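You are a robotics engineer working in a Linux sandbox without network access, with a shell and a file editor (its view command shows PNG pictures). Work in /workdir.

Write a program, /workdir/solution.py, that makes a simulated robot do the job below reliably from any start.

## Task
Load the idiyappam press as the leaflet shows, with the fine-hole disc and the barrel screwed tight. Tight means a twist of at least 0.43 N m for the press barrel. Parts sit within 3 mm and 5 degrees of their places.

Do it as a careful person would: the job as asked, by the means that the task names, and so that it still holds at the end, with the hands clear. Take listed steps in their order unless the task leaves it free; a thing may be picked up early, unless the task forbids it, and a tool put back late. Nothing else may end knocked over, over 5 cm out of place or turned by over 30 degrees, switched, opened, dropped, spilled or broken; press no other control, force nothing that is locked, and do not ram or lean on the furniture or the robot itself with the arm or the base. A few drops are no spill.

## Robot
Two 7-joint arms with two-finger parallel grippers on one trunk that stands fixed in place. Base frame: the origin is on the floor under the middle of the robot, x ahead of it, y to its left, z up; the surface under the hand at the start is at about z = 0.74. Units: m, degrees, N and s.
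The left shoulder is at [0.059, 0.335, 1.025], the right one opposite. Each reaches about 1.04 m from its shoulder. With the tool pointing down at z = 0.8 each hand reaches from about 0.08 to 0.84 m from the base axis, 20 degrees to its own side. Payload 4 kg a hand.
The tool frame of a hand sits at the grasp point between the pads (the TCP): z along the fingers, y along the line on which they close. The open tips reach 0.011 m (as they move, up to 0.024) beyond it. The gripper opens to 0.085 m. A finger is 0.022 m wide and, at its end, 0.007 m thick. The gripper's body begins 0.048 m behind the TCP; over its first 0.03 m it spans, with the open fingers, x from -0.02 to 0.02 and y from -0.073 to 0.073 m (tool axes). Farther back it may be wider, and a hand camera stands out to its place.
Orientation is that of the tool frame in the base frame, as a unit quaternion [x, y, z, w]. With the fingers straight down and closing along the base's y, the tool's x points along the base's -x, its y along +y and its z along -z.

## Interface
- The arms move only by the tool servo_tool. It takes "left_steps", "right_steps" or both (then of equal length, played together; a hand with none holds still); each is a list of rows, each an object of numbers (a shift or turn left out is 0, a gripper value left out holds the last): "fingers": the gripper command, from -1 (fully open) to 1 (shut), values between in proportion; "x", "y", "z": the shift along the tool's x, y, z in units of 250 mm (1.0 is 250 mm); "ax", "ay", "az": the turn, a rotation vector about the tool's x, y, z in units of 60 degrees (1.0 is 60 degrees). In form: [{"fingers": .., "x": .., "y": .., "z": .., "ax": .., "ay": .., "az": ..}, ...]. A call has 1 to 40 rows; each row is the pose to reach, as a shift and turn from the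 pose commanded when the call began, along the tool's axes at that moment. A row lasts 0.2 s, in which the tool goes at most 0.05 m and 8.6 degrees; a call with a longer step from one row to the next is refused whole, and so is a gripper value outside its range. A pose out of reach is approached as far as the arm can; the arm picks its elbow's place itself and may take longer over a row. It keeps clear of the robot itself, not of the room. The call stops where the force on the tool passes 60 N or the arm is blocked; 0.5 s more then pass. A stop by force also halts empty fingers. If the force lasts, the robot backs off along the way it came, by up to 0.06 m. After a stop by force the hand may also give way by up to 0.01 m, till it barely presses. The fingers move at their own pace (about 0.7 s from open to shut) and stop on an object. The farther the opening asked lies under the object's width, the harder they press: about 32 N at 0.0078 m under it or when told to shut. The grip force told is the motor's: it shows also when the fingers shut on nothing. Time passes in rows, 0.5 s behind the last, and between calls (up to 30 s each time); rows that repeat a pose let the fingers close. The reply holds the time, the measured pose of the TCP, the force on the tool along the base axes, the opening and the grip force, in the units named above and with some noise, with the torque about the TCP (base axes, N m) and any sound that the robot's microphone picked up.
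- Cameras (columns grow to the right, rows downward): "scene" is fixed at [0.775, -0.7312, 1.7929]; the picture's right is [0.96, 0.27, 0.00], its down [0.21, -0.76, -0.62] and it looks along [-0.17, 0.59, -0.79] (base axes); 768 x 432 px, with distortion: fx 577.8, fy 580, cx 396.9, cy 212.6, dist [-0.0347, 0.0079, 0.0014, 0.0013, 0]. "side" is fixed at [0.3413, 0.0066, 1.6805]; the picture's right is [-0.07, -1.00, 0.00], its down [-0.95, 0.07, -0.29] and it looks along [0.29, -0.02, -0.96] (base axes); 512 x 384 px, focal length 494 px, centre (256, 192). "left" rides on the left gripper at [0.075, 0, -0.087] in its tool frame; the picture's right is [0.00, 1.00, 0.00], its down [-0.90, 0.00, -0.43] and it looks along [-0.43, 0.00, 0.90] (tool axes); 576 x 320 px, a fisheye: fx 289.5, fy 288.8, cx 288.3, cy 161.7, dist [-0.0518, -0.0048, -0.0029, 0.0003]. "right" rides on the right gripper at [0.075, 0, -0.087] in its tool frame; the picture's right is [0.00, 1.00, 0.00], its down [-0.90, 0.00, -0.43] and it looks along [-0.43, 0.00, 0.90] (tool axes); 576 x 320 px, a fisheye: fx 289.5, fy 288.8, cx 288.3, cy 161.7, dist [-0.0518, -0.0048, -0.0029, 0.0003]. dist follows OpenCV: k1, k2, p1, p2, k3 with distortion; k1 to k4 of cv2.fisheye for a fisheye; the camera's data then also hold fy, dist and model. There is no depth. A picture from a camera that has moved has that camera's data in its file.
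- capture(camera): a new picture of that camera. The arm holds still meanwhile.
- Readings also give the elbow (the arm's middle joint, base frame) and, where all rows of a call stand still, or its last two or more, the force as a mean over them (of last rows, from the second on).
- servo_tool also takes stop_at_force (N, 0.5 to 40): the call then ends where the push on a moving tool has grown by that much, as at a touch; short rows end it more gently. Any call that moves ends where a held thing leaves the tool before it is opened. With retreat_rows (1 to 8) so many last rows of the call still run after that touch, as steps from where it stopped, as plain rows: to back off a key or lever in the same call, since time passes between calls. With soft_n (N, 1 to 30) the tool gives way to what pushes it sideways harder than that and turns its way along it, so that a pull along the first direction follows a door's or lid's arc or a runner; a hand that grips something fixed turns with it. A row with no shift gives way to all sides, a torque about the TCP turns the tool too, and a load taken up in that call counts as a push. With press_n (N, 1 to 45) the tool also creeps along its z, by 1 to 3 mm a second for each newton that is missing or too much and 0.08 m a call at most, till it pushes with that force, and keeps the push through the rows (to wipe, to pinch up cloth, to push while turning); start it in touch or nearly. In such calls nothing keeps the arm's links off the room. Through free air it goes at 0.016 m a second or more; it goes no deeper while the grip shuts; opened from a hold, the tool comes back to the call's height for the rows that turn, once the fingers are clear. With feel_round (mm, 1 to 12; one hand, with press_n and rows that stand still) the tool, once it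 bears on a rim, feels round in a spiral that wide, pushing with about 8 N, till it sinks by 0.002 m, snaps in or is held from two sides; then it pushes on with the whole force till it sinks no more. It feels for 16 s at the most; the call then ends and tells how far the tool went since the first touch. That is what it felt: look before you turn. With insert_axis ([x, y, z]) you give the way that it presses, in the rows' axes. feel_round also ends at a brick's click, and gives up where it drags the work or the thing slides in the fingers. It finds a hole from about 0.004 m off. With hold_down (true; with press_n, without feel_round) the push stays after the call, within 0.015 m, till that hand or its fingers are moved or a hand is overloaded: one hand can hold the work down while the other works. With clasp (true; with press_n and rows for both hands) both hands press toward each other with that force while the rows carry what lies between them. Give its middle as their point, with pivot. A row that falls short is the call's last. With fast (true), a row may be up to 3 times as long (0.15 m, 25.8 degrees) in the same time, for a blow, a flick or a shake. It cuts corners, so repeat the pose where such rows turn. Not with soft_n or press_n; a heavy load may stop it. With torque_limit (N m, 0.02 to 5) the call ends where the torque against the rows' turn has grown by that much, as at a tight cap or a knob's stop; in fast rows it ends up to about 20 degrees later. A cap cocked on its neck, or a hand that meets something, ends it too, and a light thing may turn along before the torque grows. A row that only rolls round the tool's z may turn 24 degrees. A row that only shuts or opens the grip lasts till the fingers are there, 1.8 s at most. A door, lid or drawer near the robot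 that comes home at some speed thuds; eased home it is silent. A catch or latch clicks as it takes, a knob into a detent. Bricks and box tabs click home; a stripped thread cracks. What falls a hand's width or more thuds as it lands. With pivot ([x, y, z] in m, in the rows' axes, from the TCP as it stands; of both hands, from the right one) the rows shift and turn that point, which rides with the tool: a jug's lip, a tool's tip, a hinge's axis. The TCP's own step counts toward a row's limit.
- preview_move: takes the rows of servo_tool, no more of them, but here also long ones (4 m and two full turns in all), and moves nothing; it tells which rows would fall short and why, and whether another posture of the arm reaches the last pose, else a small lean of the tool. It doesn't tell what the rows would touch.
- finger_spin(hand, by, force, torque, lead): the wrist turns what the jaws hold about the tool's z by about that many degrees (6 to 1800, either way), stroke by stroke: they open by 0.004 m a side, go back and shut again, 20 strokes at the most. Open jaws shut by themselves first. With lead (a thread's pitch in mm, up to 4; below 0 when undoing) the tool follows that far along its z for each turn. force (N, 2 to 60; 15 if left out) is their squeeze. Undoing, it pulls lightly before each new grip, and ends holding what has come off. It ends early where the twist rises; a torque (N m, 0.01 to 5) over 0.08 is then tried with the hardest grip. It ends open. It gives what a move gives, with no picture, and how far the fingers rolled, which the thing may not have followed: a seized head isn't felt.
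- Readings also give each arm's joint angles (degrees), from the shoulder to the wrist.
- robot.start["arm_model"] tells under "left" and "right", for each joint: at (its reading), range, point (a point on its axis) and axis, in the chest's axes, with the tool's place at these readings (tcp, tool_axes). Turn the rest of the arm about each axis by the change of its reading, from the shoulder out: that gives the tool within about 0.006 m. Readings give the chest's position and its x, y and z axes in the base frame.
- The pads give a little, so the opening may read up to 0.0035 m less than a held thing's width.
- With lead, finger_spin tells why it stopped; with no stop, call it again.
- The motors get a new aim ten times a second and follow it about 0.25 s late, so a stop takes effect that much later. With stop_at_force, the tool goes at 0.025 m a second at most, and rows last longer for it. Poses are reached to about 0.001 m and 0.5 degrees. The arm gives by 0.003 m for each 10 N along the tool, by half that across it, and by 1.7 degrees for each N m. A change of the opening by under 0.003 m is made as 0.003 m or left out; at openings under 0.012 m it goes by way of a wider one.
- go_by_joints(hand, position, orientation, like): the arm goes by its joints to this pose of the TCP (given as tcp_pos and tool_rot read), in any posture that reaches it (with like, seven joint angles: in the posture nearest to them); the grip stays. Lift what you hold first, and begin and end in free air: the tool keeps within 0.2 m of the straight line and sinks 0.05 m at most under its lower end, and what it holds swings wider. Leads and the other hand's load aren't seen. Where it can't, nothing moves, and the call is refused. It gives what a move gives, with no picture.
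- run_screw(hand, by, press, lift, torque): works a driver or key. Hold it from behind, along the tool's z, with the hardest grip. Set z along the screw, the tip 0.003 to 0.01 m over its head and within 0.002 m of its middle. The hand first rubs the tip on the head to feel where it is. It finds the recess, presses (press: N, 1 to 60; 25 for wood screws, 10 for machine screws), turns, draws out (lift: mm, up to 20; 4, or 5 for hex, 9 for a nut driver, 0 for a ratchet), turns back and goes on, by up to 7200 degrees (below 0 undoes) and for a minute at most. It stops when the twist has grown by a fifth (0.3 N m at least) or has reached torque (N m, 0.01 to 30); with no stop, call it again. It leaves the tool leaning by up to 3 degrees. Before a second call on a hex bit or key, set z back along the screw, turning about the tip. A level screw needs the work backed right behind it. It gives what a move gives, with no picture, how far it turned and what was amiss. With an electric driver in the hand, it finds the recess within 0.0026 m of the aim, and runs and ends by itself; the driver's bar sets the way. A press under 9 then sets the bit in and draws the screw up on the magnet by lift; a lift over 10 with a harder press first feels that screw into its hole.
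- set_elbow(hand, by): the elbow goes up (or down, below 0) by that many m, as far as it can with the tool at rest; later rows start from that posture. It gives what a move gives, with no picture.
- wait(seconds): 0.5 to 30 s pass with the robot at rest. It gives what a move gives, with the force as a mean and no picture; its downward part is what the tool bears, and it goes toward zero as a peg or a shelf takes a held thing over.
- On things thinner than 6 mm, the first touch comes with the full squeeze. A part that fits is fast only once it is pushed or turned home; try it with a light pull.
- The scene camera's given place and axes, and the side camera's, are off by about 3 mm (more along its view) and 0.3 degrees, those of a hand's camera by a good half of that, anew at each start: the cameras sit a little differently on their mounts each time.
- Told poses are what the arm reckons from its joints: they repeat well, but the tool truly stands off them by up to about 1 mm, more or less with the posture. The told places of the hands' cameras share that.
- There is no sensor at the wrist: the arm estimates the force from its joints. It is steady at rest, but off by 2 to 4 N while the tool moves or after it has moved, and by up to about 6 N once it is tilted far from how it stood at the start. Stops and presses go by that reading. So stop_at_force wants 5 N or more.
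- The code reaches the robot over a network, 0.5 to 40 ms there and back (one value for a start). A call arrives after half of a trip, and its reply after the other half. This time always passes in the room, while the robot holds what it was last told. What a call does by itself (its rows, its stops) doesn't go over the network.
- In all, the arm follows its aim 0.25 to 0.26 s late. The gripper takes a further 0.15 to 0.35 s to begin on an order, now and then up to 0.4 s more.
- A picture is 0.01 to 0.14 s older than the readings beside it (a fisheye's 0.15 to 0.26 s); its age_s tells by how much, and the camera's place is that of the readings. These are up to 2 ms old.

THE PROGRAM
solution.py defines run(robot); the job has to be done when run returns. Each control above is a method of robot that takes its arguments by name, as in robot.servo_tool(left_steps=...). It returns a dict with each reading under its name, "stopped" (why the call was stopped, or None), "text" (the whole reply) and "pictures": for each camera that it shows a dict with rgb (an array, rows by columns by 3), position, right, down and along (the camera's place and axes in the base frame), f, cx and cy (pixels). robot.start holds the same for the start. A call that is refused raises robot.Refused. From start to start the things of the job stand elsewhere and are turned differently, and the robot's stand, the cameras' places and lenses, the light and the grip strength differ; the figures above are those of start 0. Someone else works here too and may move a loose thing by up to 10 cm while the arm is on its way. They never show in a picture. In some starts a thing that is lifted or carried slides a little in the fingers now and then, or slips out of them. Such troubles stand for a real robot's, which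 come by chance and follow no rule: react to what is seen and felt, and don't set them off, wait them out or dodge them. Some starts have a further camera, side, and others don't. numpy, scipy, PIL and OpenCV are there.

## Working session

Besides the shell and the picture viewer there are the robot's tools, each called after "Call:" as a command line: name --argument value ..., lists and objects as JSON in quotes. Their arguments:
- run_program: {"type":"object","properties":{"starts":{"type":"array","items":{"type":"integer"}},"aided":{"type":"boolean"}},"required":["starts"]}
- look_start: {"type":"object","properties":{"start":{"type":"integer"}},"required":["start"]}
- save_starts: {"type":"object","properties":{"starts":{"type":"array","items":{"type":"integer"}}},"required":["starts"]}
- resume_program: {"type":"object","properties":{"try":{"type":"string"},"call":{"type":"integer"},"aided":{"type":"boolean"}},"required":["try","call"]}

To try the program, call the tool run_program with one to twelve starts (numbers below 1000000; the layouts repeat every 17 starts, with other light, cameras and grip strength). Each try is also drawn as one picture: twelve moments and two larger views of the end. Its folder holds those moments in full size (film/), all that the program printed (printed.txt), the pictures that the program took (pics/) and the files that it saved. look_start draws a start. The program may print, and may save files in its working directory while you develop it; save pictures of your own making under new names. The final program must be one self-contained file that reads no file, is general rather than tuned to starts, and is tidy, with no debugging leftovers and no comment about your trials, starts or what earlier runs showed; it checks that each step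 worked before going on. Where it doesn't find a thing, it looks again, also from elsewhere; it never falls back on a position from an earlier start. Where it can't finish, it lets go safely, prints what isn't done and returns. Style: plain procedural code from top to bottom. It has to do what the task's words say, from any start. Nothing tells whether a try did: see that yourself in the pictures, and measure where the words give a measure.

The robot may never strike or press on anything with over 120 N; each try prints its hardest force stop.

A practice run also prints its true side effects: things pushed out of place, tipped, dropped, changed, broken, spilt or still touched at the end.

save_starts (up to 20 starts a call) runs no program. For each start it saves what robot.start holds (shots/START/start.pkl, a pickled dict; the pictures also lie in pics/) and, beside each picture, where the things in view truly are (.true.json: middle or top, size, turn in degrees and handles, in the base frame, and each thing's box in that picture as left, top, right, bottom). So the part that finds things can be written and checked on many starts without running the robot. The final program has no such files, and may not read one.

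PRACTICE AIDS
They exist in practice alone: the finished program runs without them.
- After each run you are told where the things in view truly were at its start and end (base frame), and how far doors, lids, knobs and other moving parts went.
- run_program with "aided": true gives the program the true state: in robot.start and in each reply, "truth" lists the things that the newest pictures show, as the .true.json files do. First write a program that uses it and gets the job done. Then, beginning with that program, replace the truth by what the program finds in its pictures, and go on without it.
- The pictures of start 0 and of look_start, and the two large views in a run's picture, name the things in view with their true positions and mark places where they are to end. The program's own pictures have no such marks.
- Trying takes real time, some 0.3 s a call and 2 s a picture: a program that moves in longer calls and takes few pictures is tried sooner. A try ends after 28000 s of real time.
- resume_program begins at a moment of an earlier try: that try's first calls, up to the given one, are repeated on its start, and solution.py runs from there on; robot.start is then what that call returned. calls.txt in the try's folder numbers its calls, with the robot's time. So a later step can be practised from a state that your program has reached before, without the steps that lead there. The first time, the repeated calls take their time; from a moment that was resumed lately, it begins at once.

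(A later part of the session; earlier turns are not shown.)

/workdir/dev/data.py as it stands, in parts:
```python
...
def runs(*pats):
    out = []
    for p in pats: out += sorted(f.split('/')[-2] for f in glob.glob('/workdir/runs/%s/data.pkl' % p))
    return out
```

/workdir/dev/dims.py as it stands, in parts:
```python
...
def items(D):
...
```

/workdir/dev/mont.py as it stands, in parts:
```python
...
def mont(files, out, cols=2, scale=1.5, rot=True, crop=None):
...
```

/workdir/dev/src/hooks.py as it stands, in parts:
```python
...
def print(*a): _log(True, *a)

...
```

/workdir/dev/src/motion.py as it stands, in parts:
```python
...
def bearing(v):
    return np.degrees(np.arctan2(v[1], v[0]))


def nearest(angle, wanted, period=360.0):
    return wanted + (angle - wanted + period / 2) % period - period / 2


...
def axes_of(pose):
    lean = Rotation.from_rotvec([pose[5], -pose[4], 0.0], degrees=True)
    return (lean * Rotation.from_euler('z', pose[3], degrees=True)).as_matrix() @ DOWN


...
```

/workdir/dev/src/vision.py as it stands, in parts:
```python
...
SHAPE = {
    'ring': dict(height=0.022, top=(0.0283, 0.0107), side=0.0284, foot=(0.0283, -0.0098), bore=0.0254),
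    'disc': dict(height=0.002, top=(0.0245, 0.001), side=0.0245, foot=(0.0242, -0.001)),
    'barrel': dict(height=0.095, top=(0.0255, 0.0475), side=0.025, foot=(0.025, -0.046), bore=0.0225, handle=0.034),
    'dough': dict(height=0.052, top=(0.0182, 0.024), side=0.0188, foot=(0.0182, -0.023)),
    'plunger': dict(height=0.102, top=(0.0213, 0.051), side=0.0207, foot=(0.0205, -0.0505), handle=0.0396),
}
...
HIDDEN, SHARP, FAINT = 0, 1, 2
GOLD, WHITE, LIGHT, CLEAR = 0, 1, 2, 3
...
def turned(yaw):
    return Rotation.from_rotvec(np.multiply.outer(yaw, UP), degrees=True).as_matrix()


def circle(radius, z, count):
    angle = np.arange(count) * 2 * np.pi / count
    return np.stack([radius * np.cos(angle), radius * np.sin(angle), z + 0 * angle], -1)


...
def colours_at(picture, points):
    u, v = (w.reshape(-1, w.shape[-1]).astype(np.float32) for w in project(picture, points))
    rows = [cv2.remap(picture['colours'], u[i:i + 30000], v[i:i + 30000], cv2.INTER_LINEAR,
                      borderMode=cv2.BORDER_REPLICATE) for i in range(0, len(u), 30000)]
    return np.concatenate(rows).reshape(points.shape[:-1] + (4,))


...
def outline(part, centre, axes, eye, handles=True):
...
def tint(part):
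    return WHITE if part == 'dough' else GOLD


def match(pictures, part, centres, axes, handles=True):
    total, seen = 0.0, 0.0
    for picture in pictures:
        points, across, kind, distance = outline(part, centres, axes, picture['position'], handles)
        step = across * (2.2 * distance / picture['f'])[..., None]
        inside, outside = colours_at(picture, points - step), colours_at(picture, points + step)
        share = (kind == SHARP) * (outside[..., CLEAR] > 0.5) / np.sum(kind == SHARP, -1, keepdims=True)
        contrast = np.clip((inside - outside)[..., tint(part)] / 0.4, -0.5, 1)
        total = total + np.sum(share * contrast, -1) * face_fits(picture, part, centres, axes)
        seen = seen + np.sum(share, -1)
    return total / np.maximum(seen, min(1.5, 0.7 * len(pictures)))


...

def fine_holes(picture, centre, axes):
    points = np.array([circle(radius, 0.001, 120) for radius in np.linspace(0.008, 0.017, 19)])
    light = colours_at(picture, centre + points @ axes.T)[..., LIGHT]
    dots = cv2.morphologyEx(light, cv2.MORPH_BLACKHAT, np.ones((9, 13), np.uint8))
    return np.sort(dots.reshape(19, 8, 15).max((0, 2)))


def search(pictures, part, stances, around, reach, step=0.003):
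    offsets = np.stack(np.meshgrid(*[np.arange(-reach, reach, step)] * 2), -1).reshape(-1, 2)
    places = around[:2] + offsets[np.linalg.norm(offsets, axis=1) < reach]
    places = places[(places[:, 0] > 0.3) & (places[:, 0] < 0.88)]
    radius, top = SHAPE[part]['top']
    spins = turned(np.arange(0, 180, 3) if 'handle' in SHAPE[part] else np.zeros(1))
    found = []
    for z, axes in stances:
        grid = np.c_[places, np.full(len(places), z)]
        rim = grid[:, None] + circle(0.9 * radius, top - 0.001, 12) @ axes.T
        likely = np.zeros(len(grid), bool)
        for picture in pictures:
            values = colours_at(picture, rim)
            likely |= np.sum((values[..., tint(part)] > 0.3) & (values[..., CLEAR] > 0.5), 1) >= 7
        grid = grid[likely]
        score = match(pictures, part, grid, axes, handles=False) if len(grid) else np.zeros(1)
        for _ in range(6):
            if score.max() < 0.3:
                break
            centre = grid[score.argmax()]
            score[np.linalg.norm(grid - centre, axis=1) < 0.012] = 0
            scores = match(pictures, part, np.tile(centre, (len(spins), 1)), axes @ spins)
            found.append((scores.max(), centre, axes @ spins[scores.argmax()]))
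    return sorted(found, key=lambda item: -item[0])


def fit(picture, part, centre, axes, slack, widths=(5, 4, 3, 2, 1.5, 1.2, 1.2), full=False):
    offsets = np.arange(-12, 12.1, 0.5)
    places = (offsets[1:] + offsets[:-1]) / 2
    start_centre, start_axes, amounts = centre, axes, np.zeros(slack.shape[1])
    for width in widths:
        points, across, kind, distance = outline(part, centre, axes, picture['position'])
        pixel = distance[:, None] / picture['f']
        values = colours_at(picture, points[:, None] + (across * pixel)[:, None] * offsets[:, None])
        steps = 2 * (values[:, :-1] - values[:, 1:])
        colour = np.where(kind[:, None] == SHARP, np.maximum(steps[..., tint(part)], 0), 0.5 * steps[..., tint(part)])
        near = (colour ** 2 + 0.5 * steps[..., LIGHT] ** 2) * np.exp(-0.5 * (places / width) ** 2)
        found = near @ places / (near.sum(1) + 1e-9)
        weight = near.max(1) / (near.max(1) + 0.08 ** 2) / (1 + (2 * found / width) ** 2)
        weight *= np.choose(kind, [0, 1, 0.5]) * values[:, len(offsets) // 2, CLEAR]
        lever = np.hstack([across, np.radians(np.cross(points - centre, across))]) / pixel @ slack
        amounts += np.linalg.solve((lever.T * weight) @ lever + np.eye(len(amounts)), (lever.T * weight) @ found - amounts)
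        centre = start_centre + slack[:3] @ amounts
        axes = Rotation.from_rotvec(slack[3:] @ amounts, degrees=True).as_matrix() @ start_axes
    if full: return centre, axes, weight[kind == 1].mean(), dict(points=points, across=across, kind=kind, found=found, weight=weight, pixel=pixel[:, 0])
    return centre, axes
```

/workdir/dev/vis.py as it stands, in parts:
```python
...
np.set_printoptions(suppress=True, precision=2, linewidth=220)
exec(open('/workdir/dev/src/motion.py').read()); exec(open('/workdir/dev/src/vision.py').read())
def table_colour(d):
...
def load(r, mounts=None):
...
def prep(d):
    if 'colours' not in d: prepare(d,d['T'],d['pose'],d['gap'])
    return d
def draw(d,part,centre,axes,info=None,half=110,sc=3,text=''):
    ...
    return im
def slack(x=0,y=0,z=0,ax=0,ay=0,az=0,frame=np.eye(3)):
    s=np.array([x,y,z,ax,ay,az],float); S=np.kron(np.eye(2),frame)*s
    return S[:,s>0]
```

View /workdir/v/a.png

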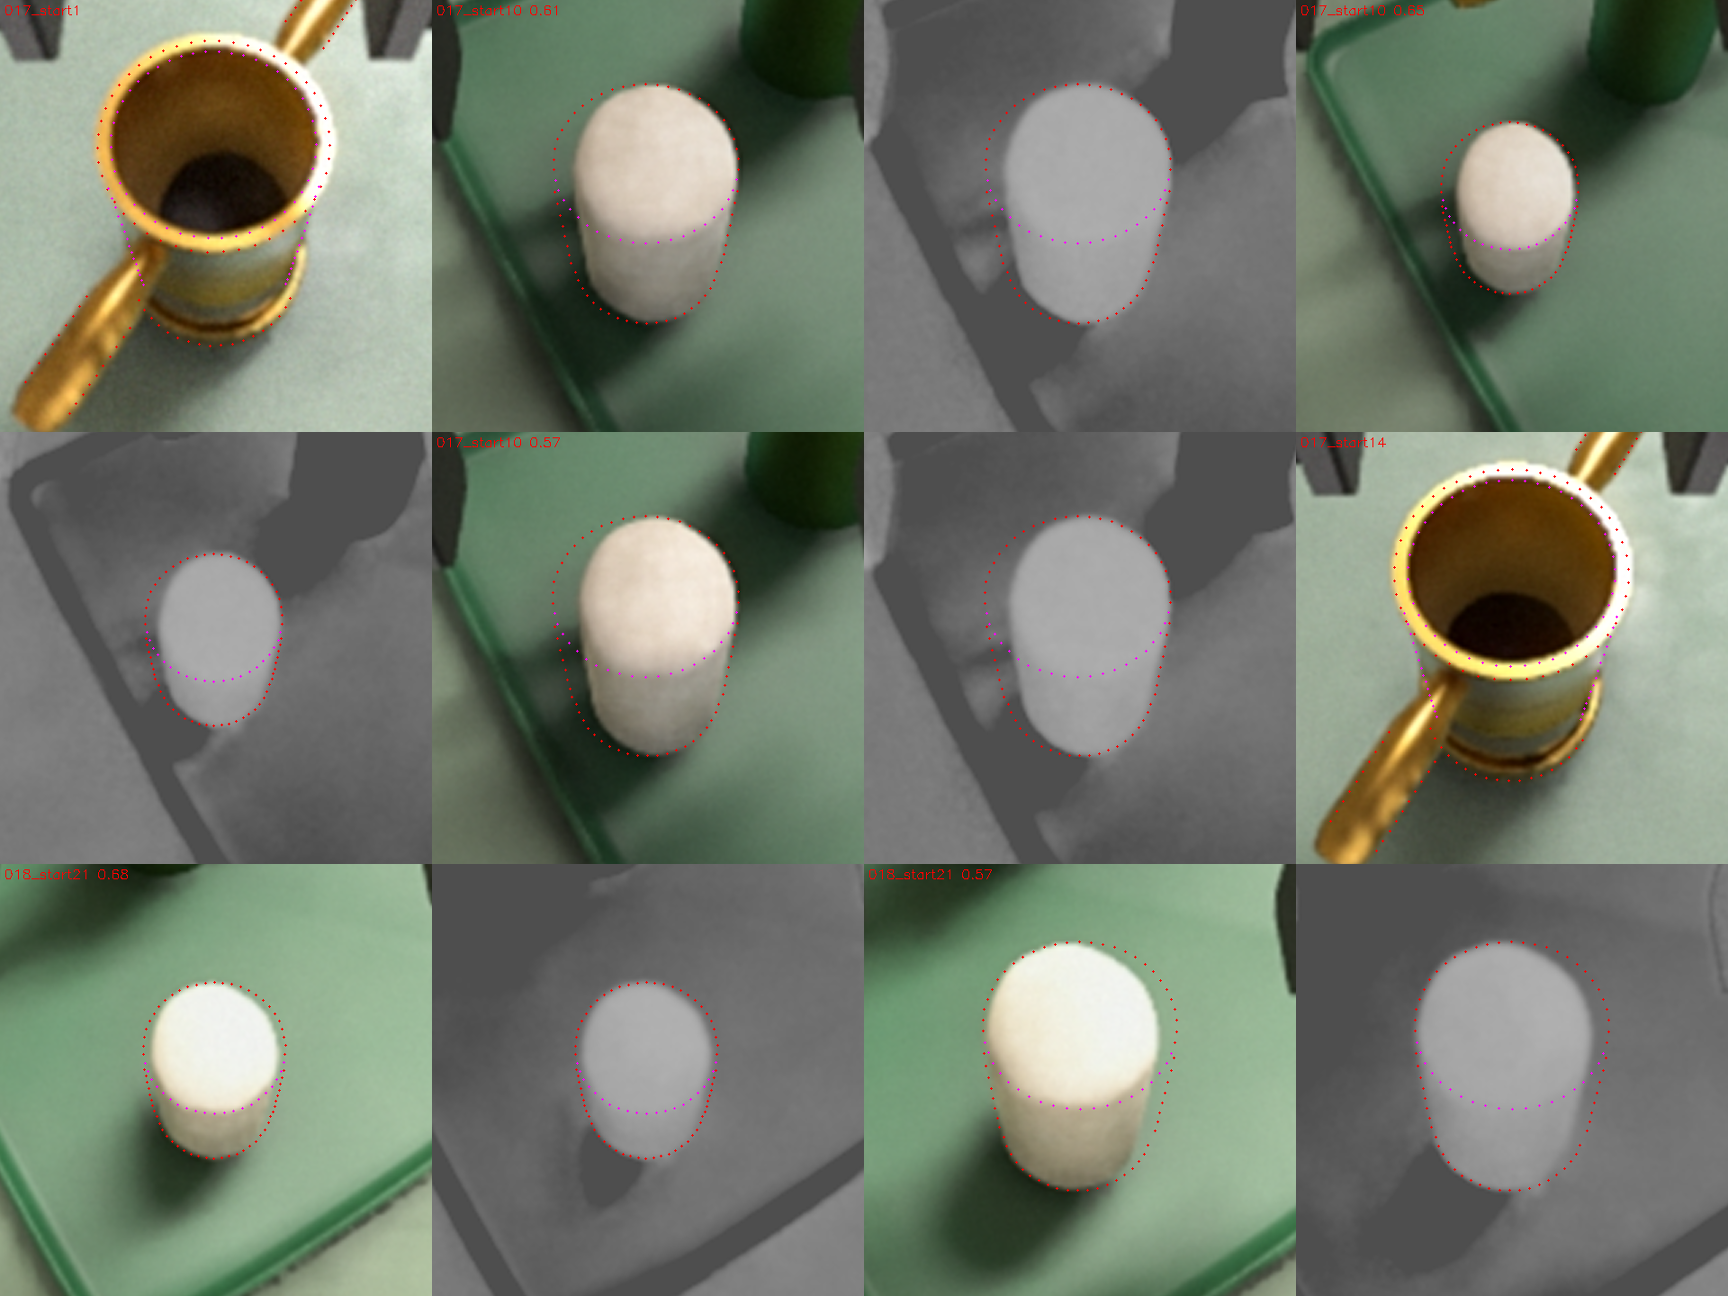

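```bash
cd /workdir/dev; python - <<'E'
s=open('src/vision.py').read()
s=s.replace("top=(0.0283, 0.0107), side=0.0284, foot=(0.0283, -0.0098)","top=(0.0283, 0.0108), side=0.0284, foot=(0.0283, -0.0096)")
s=s.replace("top=(0.0245, 0.001), side=0.0245, foot=(0.0242, -0.001)","top=(0.0246, 0.001), side=0.0245, foot=(0.0242, -0.001)")
s=s.replace("top=(0.0255, 0.0475), side=0.025, foot=(0.025, -0.046)","top=(0.0256, 0.0475), side=0.025, foot=(0.0252, -0.045)")
s=s.replace("top=(0.0182, 0.024), side=0.0188, foot=(0.0182, -0.023)","top=(0.0178, 0.024), side=0.0182, foot=(0.0178, -0.022)")
s=s.replace("top=(0.0213, 0.051), side=0.0207, foot=(0.0205, -0.0505), handle=0.0396","top=(0.0214, 0.051), side=0.0207, foot=(0.0205, -0.0503), handle=0.0399")
s=s.replace("step = across * (2.2 * distance / picture['f'])[..., None]","step = across * np.maximum(2.2 * distance / picture['f'], 0.0025 if part == 'dough' else 0.001)[..., None]")
s=s.replace("    for width in widths:\n","    for width in np.maximum(widths, 4 if part == 'dough' else 0):\n")
open('src/vision.py','w').write(s)
E
cat > e6.py <<'E'
from vis import *
import pickle, collections, sys
mounts=pickle.load(open('mounts.pkl','rb'))
res=collections.defaultdict(list); ims=[]
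def in_hand(d,part,c,A):
    T=axes_of(d['pose']); tcp=d['pose'][:3]
    slides=np.arange(-0.002,0.04 if 'handle' in SHAPE[part] or part=='dough' else 0.008,0.002)
    tips=Rotation.from_rotvec(np.outer(np.arange(-9,10,3),T[:,1]),degrees=True).as_matrix()
    spins=turned(np.arange(-6,7,3) if 'handle' in SHAPE[part] else np.zeros(1))
    C=np.array([tcp+R@(c-tcp)+s*T[:,2] for s in slides for R in tips for S in spins]); AA=np.array([R@A@S for s in slides for R in tips for S in spins])
    sc=match([d],part,C,AA)-0.002*np.degrees(np.arccos(np.clip((np.einsum('nij,ij->n',AA,A)-1)/2,-1,1)))-np.linalg.norm(C-c,axis=1); k=sc.argmax()
    c2,A2=fit(d,part,C[k],AA[k],slack(.003,.002,.003,1,3,3,frame=T),widths=(3,2,1.5,1.2,1.2,1.2,1.2))
    return c2,A2,match([d],part,c2,A2)
for r in data.runs('014*','017*','018*'):
    if (r,'left') not in mounts: continue
    D=load(r,mounts)
    for d in D:
        w=d['tag'].split(); T=axes_of(d['pose']); tcp=d['pose'][:3]
        if w[0] not in('shut','held'): continue
        part=w[1]; t=d['all_truth'][part]; c=np.array(t['centre']); prep(d)
        if w[0]=='shut': rel=T.T@(c-tcp),T.T@turned(t['yaw'])
        c2,A,m=in_hand(d,part,tcp+T@rel[0],T@rel[1])
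        e=T.T@(c2-c)*1000; tilt=np.degrees(np.arccos(min(1,A[2,2]))); hd='handle' in SHAPE[part]
        ey=nearest(bearing(A[:2,0])-t['yaw'],0,180)*hd
        moved=(T.T@(c-tcp)-rel[0])*1000
        odd=np.abs(moved).max()>1.6 or t['tilt']>1 or np.abs(e).max()>2.5 or m<0.5
        if not odd: res[part].append(np.r_[e,ey,tilt,m])
        elif len(sys.argv)>1 and part in sys.argv[1:]: print(r,d['i'],d['tag'],'gap %.3f'%d['gap'],'true moved',moved,'tilt',t['tilt'],'| err',e,'yaw %.1f tilt %.1f m %.2f'%(ey,tilt,m)); ims.append(draw(d,part,c2,A,half=130 if hd else 65,sc=1 if hd else 2,text='%s %d'%(r[4:],d['i'])))
        if m>0.5: rel=T.T@(c2-tcp),T.T@A
for k,v in res.items():
    v=np.array(v); print(k.ljust(8),len(v),'mean',v.mean(0),'sd',v.std(0),'max',np.abs(v[:,:5]).max(0),'min match %.2f'%v[:,5].min())
if ims: mont.mont(ims[:35],'../v/a.png',7,1,False)
E
python e6.py ring disc barrel plunger
```

```text
014_start0 16 held disc gap 0.049 true moved [ 1.18  1.02 -2.92] tilt 1 | err [-0.14 -1.03  0.88] yaw 0.0 tilt 1.9 m 0.78
014_start0 27 held barrel gap 0.050 true moved [-2.45 -1.56  0.61] tilt 0 | err [ 2.66  1.63 -0.78] yaw -0.2 tilt 1.1 m 0.74
017_start1 14 held disc gap 0.049 true moved [ 0.52  0.05 -0.81] tilt 0 | err [-1.37  0.06  4.18] yaw 0.0 tilt 5.8 m 0.68
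017_start1 15 held disc gap 0.049 true moved [ 2.01  0.16 -4.18] tilt 1 | err [-0.93 -0.15  2.3 ] yaw 0.0 tilt 4.1 m 0.69
017_start10 24 held barrel gap 0.050 true moved [ 0.03  0.89 -0.43] tilt 1 | err [ 3.25 -0.72 -1.06] yaw -1.3 tilt 4.0 m 0.68
017_start14 14 held disc gap 0.049 true moved [ 1.63 -0.84 -0.43] tilt 0 | err [-2.83  0.57  3.53] yaw 0.0 tilt 4.7 m 0.67
017_start14 15 held disc gap 0.049 true moved [ 2.38 -0.92 -3.83] tilt 0 | err [-0.68  0.98  0.89] yaw 0.0 tilt 1.7 m 0.73
017_start14 24 held barrel gap 0.050 true moved [-0.19 -0.52  0.45] tilt 0 | err [ 2.67  1.12 -1.28] yaw -1.6 tilt 4.3 m 0.66
017_start14 45 shut plunger gap 0.042 true moved [0. 0. 0.] tilt 3 | err [ 2.95 -0.39  0.16] yaw 0.3 tilt 5.8 m 0.77
017_start14 46 held plunger gap 0.042 true moved [-2.79 -0.2   0.52] tilt 4 | err [ 1.89 -0.08  0.11] yaw 0.5 tilt 7.1 m 0.78
017_start14 47 held plunger gap 0.042 true moved [-1.85  1.01  1.06] tilt 0 | err [-0.21 -0.09  0.45] yaw 0.3 tilt 0.5 m 0.82
017_start2 48 held plunger gap 0.042 true moved [ 0.11 -0.29 -2.15] tilt 0 | err [0.15 0.61 0.26] yaw -0.1 tilt 0.4 m 0.78
017_start2 51 held plunger gap 0.042 true moved [-2.06  0.07  1.2 ] tilt 0 | err [ 1.79  0.35 -1.05] yaw -0.1 tilt 1.1 m 0.77
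017_start3 7 held ring gap 0.059 true moved [-1.15  0.69  2.28] tilt 0 | err [ 0.27 -0.5  -1.17] yaw -0.0 tilt 0.5 m 0.99
017_start4 6 held ring gap 0.058 true moved [-1.64  0.81  0.25] tilt 0 | err [ 1.04 -1.43  0.21] yaw 0.0 tilt 1.3 m 1.00
017_start4 14 held disc gap 0.049 true moved [ 2.21 -0.67 -0.45] tilt 0 | err [-2.47  0.81  2.09] yaw -0.0 tilt 3.0 m 0.71
017_start4 15 held disc gap 0.049 true moved [ 2.26 -0.75 -2.19] tilt 0 | err [-2.    0.28  1.82] yaw 0.0 tilt 3.6 m 0.72
018_start11 14 held disc gap 0.049 true moved [ 0.44 -0.13 -1.01] tilt 1 | err [-1.19  0.66  3.19] yaw -0.0 tilt 4.6 m 0.73
018_start11 15 held disc gap 0.049 true moved [ 1.9  -0.6  -3.09] tilt 1 | err [-0.58 -0.69  0.92] yaw -0.0 tilt 2.6 m 0.68
018_start11 24 held barrel gap 0.050 true moved [ 0.12 -0.    0.1 ] tilt 0 | err [ 3.19  0.18 -1.36] yaw -1.6 tilt 4.5 m 0.66
018_start12 7 held ring gap 0.058 true moved [-0.2  -0.25  1.64] tilt 0 | err [-0.53  0.62 -0.15] yaw -0.0 tilt 2.0 m 0.99
018_start12 13 held disc gap 0.043 true moved [ 0.37 -0.79 23.19] tilt 0 | err [  1.81   0.46 -18.36] yaw -0.0 tilt 5.0 m 0.17
018_start12 49 held plunger gap 0.042 true moved [-28.12   0.33  13.62] tilt 29 | err [26.73 -0.19 15.54] yaw -33.9 tilt 4.0 m 0.24
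018_start13 8 held ring gap 0.059 true moved [-0.41 -0.45  1.97] tilt 0 | err [-0.7   0.53  0.88] yaw 0.0 tilt 1.5 m 0.99
018_start13 15 held disc gap 0.049 true moved [ 0.98 -0.13 -0.32] tilt 1 | err [-2.04  0.36  3.84] yaw 0.0 tilt 5.9 m 0.72
018_start13 16 held disc gap 0.049 true moved [ 2.62 -0.6  -4.35] tilt 1 | err [-0.98  0.52  1.43] yaw 0.0 tilt 2.9 m 0.71
018_start13 23 held barrel gap 0.049 true moved [-0.    0.56 30.8 ] tilt 0 | err [ 0.16 -0.55  0.86] yaw 0.1 tilt 0.3 m 0.96
018_start13 30 held barrel gap 0.049 true moved [ 0.56  0.03 31.32] tilt 0 | err [-0.3   0.15  0.65] yaw -0.1 tilt 0.2 m 0.96
018_start13 57 held plunger gap 0.042 true moved [-1.91  1.03  0.5 ] tilt 0 | err [ 0.69 -0.73 -0.09] yaw 0.0 tilt 0.7 m 0.83
018_start15 14 held disc gap 0.049 true moved [ 0.56 -0.26 -0.89] tilt 0 | err [-1.2   0.46  2.6 ] yaw 0.0 tilt 4.1 m 0.66
018_start15 15 held disc gap 0.049 true moved [ 1.08  0.35 -2.6 ] tilt 0 | err [-0.37 -0.41  2.03] yaw 0.0 tilt 3.7 m 0.74
018_start15 24 held barrel gap 0.050 true moved [-0.13  0.89  0.09] tilt 0 | err [ 3.36 -0.67 -1.33] yaw -2.1 tilt 5.0 m 0.83
018_start15 44 shut plunger gap 0.042 true moved [0. 0. 0.] tilt 2 | err [0.98 0.56 0.49] yaw 0.2 tilt 1.5 m 0.75
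018_start15 45 held plunger gap 0.042 true moved [-0.14 -0.29  0.23] tilt 2 | err [0.44 0.59 0.18] yaw 0.4 tilt 4.3 m 0.73
018_start16 14 held disc gap 0.049 true moved [ 0.97 -0.64 -1.85] tilt 0 | err [-1.58  0.85  3.05] yaw 0.0 tilt 3.7 m 0.63
018_start16 15 held disc gap 0.049 true moved [ 2.13 -0.02 -2.65] tilt 0 | err [-2.23 -0.07  3.67] yaw 0.0 tilt 5.9 m 0.75
018_start16 24 held barrel gap 0.050 true moved [-0.08  0.05 -0.13] tilt 0 | err [ 2.85 -0.04 -0.67] yaw -1.9 tilt 4.6 m 0.74
018_start21 15 held disc gap 0.049 true moved [ 1.73 -0.65 -1.47] tilt 1 | err [-1.8   0.26  2.81] yaw 0.0 tilt 4.1 m 0.73
018_start21 24 held barrel gap 0.050 true moved [ 0.46 -0.4  -0.11] tilt 0 | err [ 2.82  0.66 -1.2 ] yaw -1.9 tilt 4.6 m 0.71
018_start5 6 held ring gap 0.048 true moved [ 0.3   0.06 22.12] tilt 0 | err [  0.07   0.26 -19.35] yaw 0.0 tilt 2.6 m 0.36
018_start5 21 held disc gap 0.049 true moved [ 0.31  0.46 -0.03] tilt 1 | err [-1.62 -0.35  4.07] yaw -0.0 tilt 7.3 m 0.75
018_start5 22 held disc gap 0.049 true moved [ 1.79  0.5  -4.17] tilt 1 | err [-2.24 -0.56  3.79] yaw -0.0 tilt 7.3 m 0.75
018_start5 30 held barrel gap 0.049 true moved [0.35 0.54 2.97] tilt 0 | err [-0.53 -0.39 -0.69] yaw -0.2 tilt 1.1 m 0.92
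018_start5 60 held plunger gap 0.042 true moved [-0.65 -0.28 20.17] tilt 1 | err [ 1.06  0.14 -0.03] yaw 0.3 tilt 0.6 m 0.94
018_start5 63 held plunger gap 0.042 true moved [-2.12 -0.39  0.13] tilt 4 | err [-3.54  0.68  1.09] yaw -0.3 tilt 7.0 m 0.90
018_start5 64 held plunger gap 0.042 true moved [-13.06  -0.58  -6.9 ] tilt 32 | err [20.14  0.04  5.78] yaw 0.5 tilt 1.3 m 0.60
018_start5 65 held plunger gap 0.042 true moved [-21.17  -0.38  -5.91] tilt 32 | err [25.56  0.06  3.95] yaw -0.2 tilt 3.3 m 0.67
018_start5 66 held plunger gap 0.042 true moved [-25.68   0.56  -4.25] tilt 32 | err [24.82  0.14  3.31] yaw -0.2 tilt 1.7 m 0.71
018_start6 8 held ring gap 0.058 true moved [0.7  0.51 0.38] tilt 4 | err [-0.89 -0.33  0.32] yaw 0.0 tilt 2.9 m 1.00
018_start6 15 held disc gap 0.049 true moved [ 1.39  0.92 -0.08] tilt 1 | err [-1.91 -0.54  3.61] yaw 0.0 tilt 7.0 m 0.76
018_start6 16 held disc gap 0.049 true moved [ 1.52 -0.49 -4.01] tilt 1 | err [-1.12  0.2   2.54] yaw 0.0 tilt 5.1 m 0.75
018_start6 46 held plunger gap 0.042 true moved [-1.06  0.57 -0.53] tilt 0 | err [ 2.55 -0.73 -0.24] yaw -0.2 tilt 1.7 m 0.79
018_start6 47 held plunger gap 0.042 true moved [-2.41  0.76  0.33] tilt 0 | err [ 0.83 -0.37  0.5 ] yaw -0.1 tilt 0.8 m 0.81
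018_start7 14 held disc gap 0.049 true moved [ 0.44 -0.11 -1.1 ] tilt 0 | err [-1.95  0.15  4.34] yaw 0.0 tilt 5.4 m 0.66
018_start7 15 held disc gap 0.049 true moved [ 1.23  0.11 -4.43] tilt 0 | err [-0.68 -0.58  4.  ] yaw 0.0 tilt 5.1 m 0.77
018_start7 46 held plunger gap 0.042 true moved [-2.16 -0.1   0.57] tilt 0 | err [0.54 0.34 0.26] yaw 0.3 tilt 0.3 m 0.85
018_start8 7 held ring gap 0.059 true moved [ 0.07 -0.07  1.61] tilt 0 | err [-0.66  0.36 -0.01] yaw 0.0 tilt 1.1 m 0.99
018_start8 14 held disc gap 0.049 true moved [ 1.56  0.52 -1.78] tilt 0 | err [-1.78 -0.24  3.07] yaw 0.0 tilt 4.2 m 0.67
018_start8 15 held disc gap 0.049 true moved [ 2.16  0.09 -2.76] tilt 0 | err [-1.71 -0.07  2.8 ] yaw 0.0 tilt 4.5 m 0.75
018_start8 24 held barrel gap 0.050 true moved [-0.61 -0.62 -0.84] tilt 0 | err [ 3.52  0.76 -1.02] yaw -1.4 tilt 4.1 m 0.72
018_start8 45 held plunger gap 0.042 true moved [-2.2   0.85 -1.05] tilt 0 | err [ 0.36 -0.73  1.81] yaw -0.0 tilt 5.7 m 0.78
018_start8 46 held plunger gap 0.042 true moved [-0.46  0.93 -1.81] tilt 0 | err [-0.9  -0.71  2.62] yaw 0.0 tilt 5.3 m 0.77
018_start8 47 held plunger gap 0.042 true moved [ 1.18  0.66 -2.42] tilt 0 | err [-2.18 -0.64  2.75] yaw -0.1 tilt 4.8 m 0.74
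018_start8 48 held plunger gap 0.042 true moved [ 1.93  0.04 -0.75] tilt 0 | err [-0.46 -0.02  2.7 ] yaw -0.2 tilt 5.8 m 0.75
018_start8 49 held plunger gap 0.042 true moved [ 0.83 -0.24 -2.91] tilt 0 | err [-0.58  0.22  2.34] yaw -0.2 tilt 5.0 m 0.73
018_start9 7 held ring gap 0.048 true moved [-49.47 -17.21  22.21] tilt 0 | err [ 48.06  17.4  -25.04] yaw -0.0 tilt 8.0 m 0.07
018_start9 22 held disc gap 0.043 true moved [-22.56 -11.21  37.27] tilt 1 | err [ 22.65  10.4  -31.  ] yaw 0.0 tilt 2.7 m 0.37
018_start9 29 held disc gap 0.043 true moved [ 3.33 -4.56 33.64] tilt 0 | err [ -3.15   4.94 -34.18] yaw -0.0 tilt 3.7 m 0.09
018_start9 36 held disc gap 0.043 true moved [ 0.66  4.19 35.22] tilt 0 | err [  1.3   -4.65 -29.93] yaw 0.0 tilt 4.9 m 0.09
018_start9 67 held plunger gap 0.042 true moved [0.6  0.01 2.41] tilt 0 | err [-0.97  0.19 -0.32] yaw -0.0 tilt 0.4 m 0.86
ring     52 mean [ 0.18 -0.21 -0.29  0.    1.3   0.99] sd [0.63 0.42 0.56 0.   0.71 0.01] max [1.57 1.28 1.98 0.   3.45] min match 0.95
disc     49 mean [-0.61 -0.07  0.25  0.    1.26  0.87] sd [0.59 0.56 0.9  0.   0.97 0.12] max [1.65 1.45 2.33 0.   4.4 ] min match 0.64
barrel   67 mean [ 0.21 -0.11 -0.29 -0.2   0.82  0.9 ] sd [0.85 0.44 0.39 0.65 1.24 0.08] max [2.46 1.26 1.02 2.3  4.37] min match 0.59
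dough    28 mean [-1.5  -0.02  1.37  0.    1.41  0.83] sd [0.52 0.65 0.63 0.   1.07 0.06] max [2.39 1.21 2.45 0.   5.06] min match 0.67
plunger  80 mean [ 0.36 -0.01  0.03  0.06  0.81  0.8 ] sd [0.57 0.38 0.47 0.22 1.15 0.05] max [2.24 0.92 1.76 0.61 6.71] min match 0.69
```

View /workdir/v/a.png

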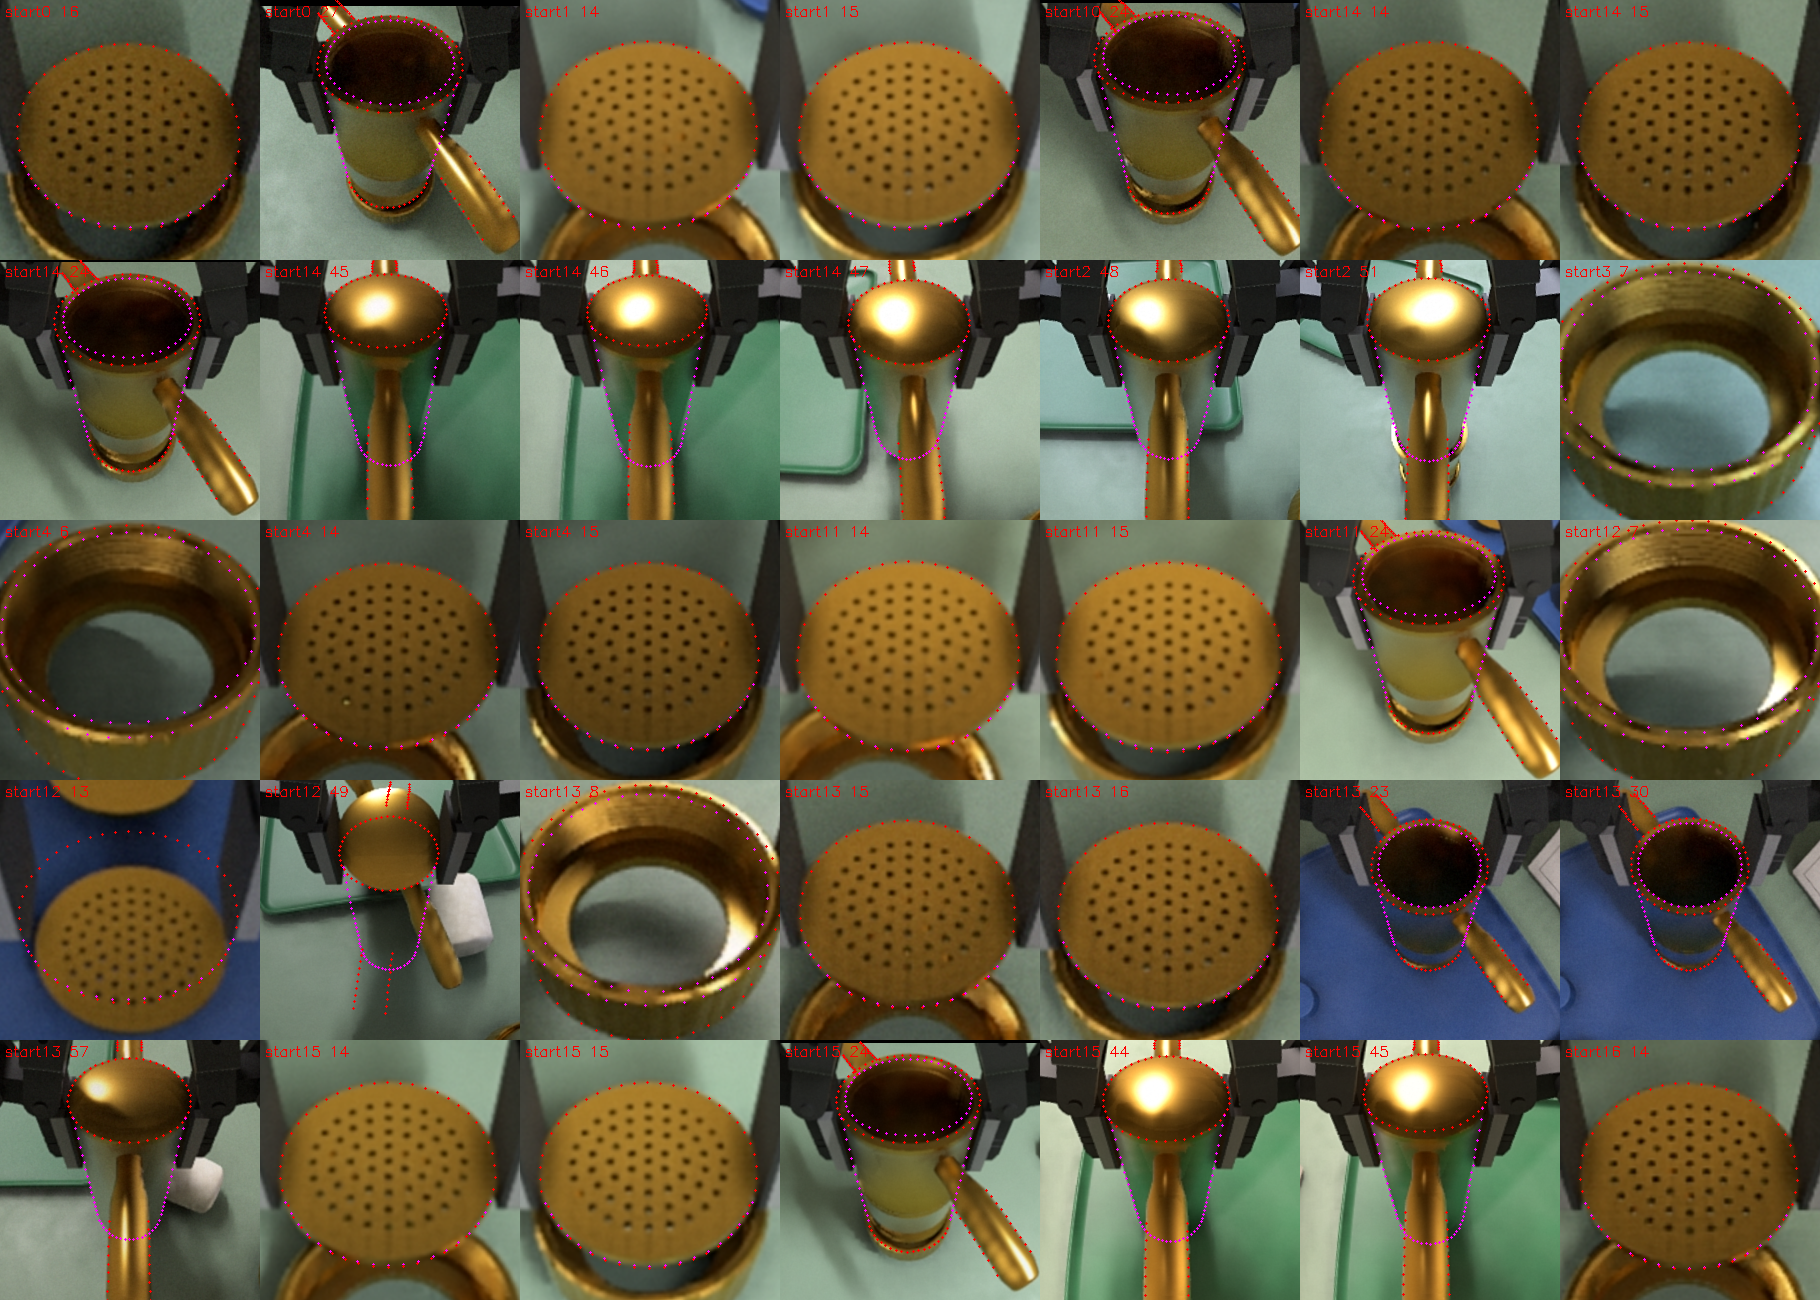

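```bash
cd /workdir; cat dev/src/exp.py | head -60; grep -E "twist" runs/014_start0/full.txt; grep -B2 -A3 "press_n" runs/014_start0/full.txt | cut -c1-230 | sed -n 1,22p; cat dev/lay.py | head -20
```

```text
def T(part): return np.array(TRUTH[part]['centre'])
def run(robot):
    now['robot'] = robot; now['reply'] = robot.start; _truth(robot.start)
    hand = 'right'
    take_posture('right', pose_of((0.55, -0.17), 1.0, 0)); now['aim']['left'] = pose_of((0, 0), 0, 0)
    fingers(hand, 0); strength = float(reading(hand, 'grip_force')); fingers(hand, 0.07)
    snap(hand)
    for k in range(3):
        move(hand, pose_of(T('dough'), 0.835, -30)); snap(hand)
    def c(g): return 1 - 2 * g / 0.085
    def rd(): return '%.1f:%.1f' % (reading(hand, 'finger_gap') * 1000, reading(hand, 'grip_force'))
    out = [[], [], []]; bad = 0
    move(hand, pose_of(T('dough'), 0.799, -30)); p = now['aim'][hand].copy(); sign = 1
    for rep in range(54):
        cond = rep % 3
        play(hand, [p], 0.048)
        if cond == 2: p = p.copy(); p[:2] += sign * heading(60) * 0.0015; sign = -sign
        play(hand, [p], 0.0390)
        g0 = reading(hand, 'finger_gap'); s = '%.1f' % (g0 * 1000)
        if cond == 1: rest(0.7)
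        else: play(hand, [p], 0.0378)
        if abs(reading(hand, 'finger_gap') - g0) > 0.001: s += '*'
        t0 = now['reply']['clock']
        now['reply'] = robot.servo_tool(right_steps=[{'fingers': c(0.0342)}])
        dt = now['reply']['clock'] - t0
        s += '>%s%s' % ('!%.1f/' % dt if not 0.85 < dt < 1.45 or reading(hand, 'grip_force') > 3.5 else '', rd())
        out[cond].append(s)
        if reading(hand, 'grip_force') < 0.3: bad += 1
        if bad > 6: break
    play(hand, [now['aim'][hand]], 0.048)
    out = ['\n[e cond %d: %d of %d: %s' % (k, sum('!' in s for s in o), len(o), ' '.join(s for s in o if '!' in s or '*' in s)) for k, o in enumerate(out)]
    FULL.append('g strength %.0f ' % (strength) + ' '.join(out))
    _dump()
twist [0.59 0.68] 0.058 -63.0 137.0
twist [0.73 0.83] 0.058 -65.0 137.0
twist [0.82 0.93] 0.058 -67.0 136.0
twist [0.77 0.94] 0.0576 -68.0 136.0
twist [0.89 1.  ] 0.0576 -68.0 135.0
    69.3 L aim [0.451  0.0027 0.822 ] [235.   0.   0.] err [ 0.9 -0.8  8.8] [0.  0.1 0.1] gap 0.0496 31.7 F [0.0, -0.3, -1.9] Mz 0.15 j7 -81.1 {'stop_at_force': 6} STOP stopped in row 12 (left hand): the force on the tool changed 
LOOK 28 down barrel barrel [0.451 0.001 0.8  ] yaw 85.0 tilt 0 tool [-1.3 -0.3 30.8] | ring [0.451 0.001 0.751] yaw -84.0 tilt 0 tool [-1.4 -0.3 79.8]
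    74.5 L aim [0.4519 0.0019 0.8308] [60.   0.1  0.1] err [ -0.4  -2.8 -11.9] [-0.1  0.  -0.3] gap 0.0488 30.6 F [-1.2, 1.4, 12.4] Mz 0.17 j7 59.8 {'press_n': 20}  
LOOK 29 turned barrel [0.452 0.    0.799] yaw -86.0 tilt 0 tool [-1.1  0.1 19.9] | ring [0.452 0.    0.751] yaw -88.0 tilt 0 tool [-1.2  0.3 67.9]
    77.0 L aim [0.4519 0.0019 0.8308] [60.   0.1  0.1] err [ -0.7  -2.5 -11.9] [-0.1  0.  -0.3] gap 0.0708 0.1 F [1.8, -0.1, -0.5] Mz 0.12 j7 59.7   
    78.1 L aim [ 0.4512 -0.0006  0.875 ] [59.9  0.   0. ] err [ 0.1  1.7 -8.8] [0.4 0.1 0.2] gap 0.0708 0.0 F [0.7, 0.6, -0.6] Mz -0.02 j7 61.1   
--
    86.4 L aim [0.452 0.001 0.818] [244.   0.   0.] err [ 0.4 -0.1 -0.3] [-0.4 -0.3 -0. ] gap 0.0708 0.0 F [-0.4, -1.0, 0.3] Mz 0.09 j7 -63.4 {'stop_at_force': 10}  
    88.3 L aim [0.452 0.001 0.818] [244.   0.   0.] err [0.1 0.  0. ] [-0.2 -0.3  0.1] gap 0.0496 31.2 F [-0.4, -1.4, -0.3] Mz 0.12 j7 -63.4   
    93.9 L aim [0.452 0.001 0.818] [60.  0.  0.] err [ 0.2 -0.3 -3. ] [0. 0. 0.] gap 0.0492 31.2 F [-5.5, 4.2, 21.9] Mz 0.0 j7 86.3 {'press_n': 20}  
LOOK 31 turned barrel [0.452 0.001 0.798] yaw 94.0 tilt 0 tool [-0.2  0.3 17. ] | ring [0.452 0.001 0.751] yaw -88.0 tilt 0 tool [-0.2  0.3 64. ]
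    95.9 L aim [0.452 0.001 0.818] [60.  0.  0.] err [ 0.4  0.  -2.9] [0. 0. 0.] gap 0.07 0.0 F [0.9, 0.9, -0.1] Mz -0.01 j7 86.2   
    97.0 L aim [0.4524 0.001  0.875 ] [60.  0.  0.] err [ -0.2   0.1 -10.6] [ 0.   0.1 -0.1] gap 0.07 0.1 F [0.7, -1.9, 0.2] Mz -0.05 j7 85.1   
--
   105.3 L aim [0.452 0.001 0.818] [244.   0.   0.] err [-0.3  0.3 -0.2] [-0.2 -0.2  0. ] gap 0.07 0.0 F [-0.1, 0.0, -0.3] Mz 0.07 j7 -55.8 {'stop_at_force': 10}  
   107.1 L aim [0.452 0.001 0.818] [244.   0.   0.] err [-0.2  0.3 -0.1] [-0.2 -0.2  0. ] gap 0.0496 31.9 F [-0.1, 0.5, -0.7] Mz 0.07 j7 -55.8   
   112.6 L aim [0.452 0.001 0.818] [60.  0.  0.] err [ 0.  -0.1 -4. ] [-0.3 -0.  -0.2] gap 0.0492 30.1 F [-3.0, 3.6, 17.2] Mz 0.13 j7 102.1 {'press_n': 20}  
LOOK 33 turned barrel [0.452 0.001 0.797] yaw -86.0 tilt 0 tool [-0.1  0.1 17. ] | ring [0.452 0.001 0.751] yaw -89.0 tilt 0 tool [-0.3  0.1 63. ]
   114.6 L aim [0.452 0.001 0.818] [60.  0.  0.] err [-0.2  0.1 -3.9] [-0.3 -0.  -0.2] gap 0.07 0.1 F [1.6, 1.1, -0.6] Mz 0.1 j7 102.0   
   115.7 L aim [0.4518 0.0011 0.875 ] [59.7  0.   0. ] err [ 0.   0.4 -9.6] [-0.  -0.2  0.3] gap 0.07 0.0 F [1.4, -1.0, -1.5] Mz -0.07 j7 98.9   
--
   124.2 L aim [0.452 0.001 0.818] [244.   0.   0.] err [ 0.  -0.3 -0.2] [ 0.   0.1 -0.1] gap 0.07 0.1 F [2.0, -0.4, 0.5] Mz 0.11 j7 -55.5 {'stop_at_force': 10}  
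import json,glob,pickle,numpy as np
np.set_printoptions(suppress=True,linewidth=220,precision=3)
for s in range(17):
    T={}
    for f in glob.glob(f'shots/{s}/pics/*.true.json'):
        for t in json.load(open(f))['things']: T[t['name']]=t
    st=pickle.load(open(f'shots/{s}/start.pkl','rb'))
    g=lambda n:(np.array(T[n]['centre'][:2]) if n in T else None)
    def corner(n,side):
        t=T[n];a=np.radians(t['yaw']);u=np.array([np.cos(a),np.sin(a)]);v=np.array([-np.sin(a),np.cos(a)])
        return np.array(t['centre'][:2])+side*u*t['size'][0]/2-v*t['size'][1]/2
    sh=np.array([.059,.335])
    print(s,'ring',g('press ring'),'bcorner',corner('blue tray',1),'gcorner',corner('green tray',-1),'barrel',g('press barrel'),round(np.linalg.norm(g('press barrel')-sh),3),'pl',g('press plunger'),round(np.linalg.norm(g('press plunger')-sh*[1,-1]),3), 'j7',st['left_joint angles'][6],st['right_joint angles'][6], sorted(set(T)-{'press ring','blue tray','green tray','press barrel','press plunger','dough roll','star disc','slot disc','fine-hole disc'}))
print(st['arm_model']['left']); print(st['arm_model']['right']); print(st.keys())
```

```bash
cd /workdir/dev; python - <<'E'
s=open('src/vision.py').read()
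a=s.index("def fit(picture")
s=s[:a]+'''def slack(shift, turn=(0, 0, 0), frame=np.eye(3)):
    return np.kron(np.eye(2), frame) * np.r_[shift, turn]


def fit(pictures, part, centre, axes, freedom, widths=(5, 4, 3, 2, 1.5, 1.2, 1.2)):
    offsets = np.arange(-12, 12.1, 0.5)
    places = (offsets[1:] + offsets[:-1]) / 2
    start_centre, start_axes, amounts = centre, axes, np.zeros(6)
    for width in np.maximum(widths, 4 if part == 'dough' else 0):
        stiffness, pull = np.eye(6), -amounts
        for picture in pictures:
            points, across, kind, distance = outline(part, centre, axes, picture['position'])
            pixel = distance[:, None] / picture['f']
            values = colours_at(picture, points[:, None] + (across * pixel)[:, None] * offsets[:, None])
            steps = 2 * (values[:, :-1] - values[:, 1:])
            colour = np.where(kind[:, None] == SHARP, np.maximum(steps[..., tint(part)], 0), 0.5 * steps[..., tint(part)])
            near = (colour ** 2 + 0.5 * steps[..., LIGHT] ** 2) * np.exp(-0.5 * (places / width) ** 2)
            found = near @ places / (near.sum(1) + 1e-9)
            weight = near.max(1) / (near.max(1) + 0.08 ** 2) / (1 + (2 * found / width) ** 2)
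            weight *= np.choose(kind, [0, 1, 0.5]) * values[:, len(offsets) // 2, CLEAR]
            lever = np.hstack([across, np.radians(np.cross(points - centre, across))]) / pixel @ freedom
            stiffness = stiffness + (lever.T * weight) @ lever
            pull = pull + (lever.T * weight) @ found
        amounts = amounts + np.linalg.solve(stiffness, pull)
        centre = start_centre + freedom[:3] @ amounts
        axes = Rotation.from_rotvec(freedom[3:] @ amounts, degrees=True).as_matrix() @ start_axes
    return centre, axes
'''
a=s.index("def fine_holes"); b=s.index("def search")
s=s[:a]+'''def fine_holes(picture, centre, axes):
    points = np.array([circle(radius, 0.001, 120) for radius in np.linspace(0.008, 0.017, 19)])
    values = colours_at(picture, centre + points @ axes.T)
    dots = cv2.morphologyEx(values[..., LIGHT].copy(), cv2.MORPH_BLACKHAT, np.ones((9, 13), np.uint8)) * values[..., CLEAR]
    distance = np.linalg.norm(centre - picture['position'])
    return np.sort(dots.reshape(19, 8, 15).max((0, 2)))[2] * (distance / 0.2) ** 2


'''+s[b:]
open('src/vision.py','w').write(s)
s=open('vis.py').read()
a=s.index("def slack(")
open('vis.py','w').write(s[:a])
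E
cat > e7.py <<'E'
from vis import *
rows=[]
for r in data.runs('014*','017*','018*'):
    D=load(r); row=[]
    for tag in ('survey','high disc','hover disc'):
        d=[d for d in D if d['tag']==tag][0]
        v=[]
        for k in ('disc','star disc','slot disc'):
            c=fit([prep(d)],'disc',np.array(d['all_truth'][k]['centre']),np.eye(3),slack((.005,.005,0)))[0]
            v.append(fine_holes(d,c,np.eye(3)))
        row+=[v[0],max(v[1:])]
    d=[d for d in D if d['tag']=='placed disc']
    if d:
        d=d[0]; c=fit([prep(d)],'ring',np.array(d['all_truth']['ring']['centre']),np.eye(3),slack((.005,.005,0)))[0]
        row.append(fine_holes(d,c-[0,0,.006],np.eye(3)))
    else: row.append(np.nan)
    d=[d for d in D if d['tag']=='placed ring'][0]; c=fit([prep(d)],'ring',np.array(d['all_truth']['ring']['centre']),np.eye(3),slack((.005,.005,0)))[0]
    row.append(fine_holes(d,c-[0,0,.006],np.eye(3)))
    rows.append(row)
print(np.nanmin(rows,0)); print(np.nanmax(rows,0))
E
python e7.py
```

```text
[0.14 0.08 0.26 0.03 0.23 0.03 0.24 0.03]
[0.41 0.2  0.51 0.13 0.4  0.07 0.43 0.2 ]
```

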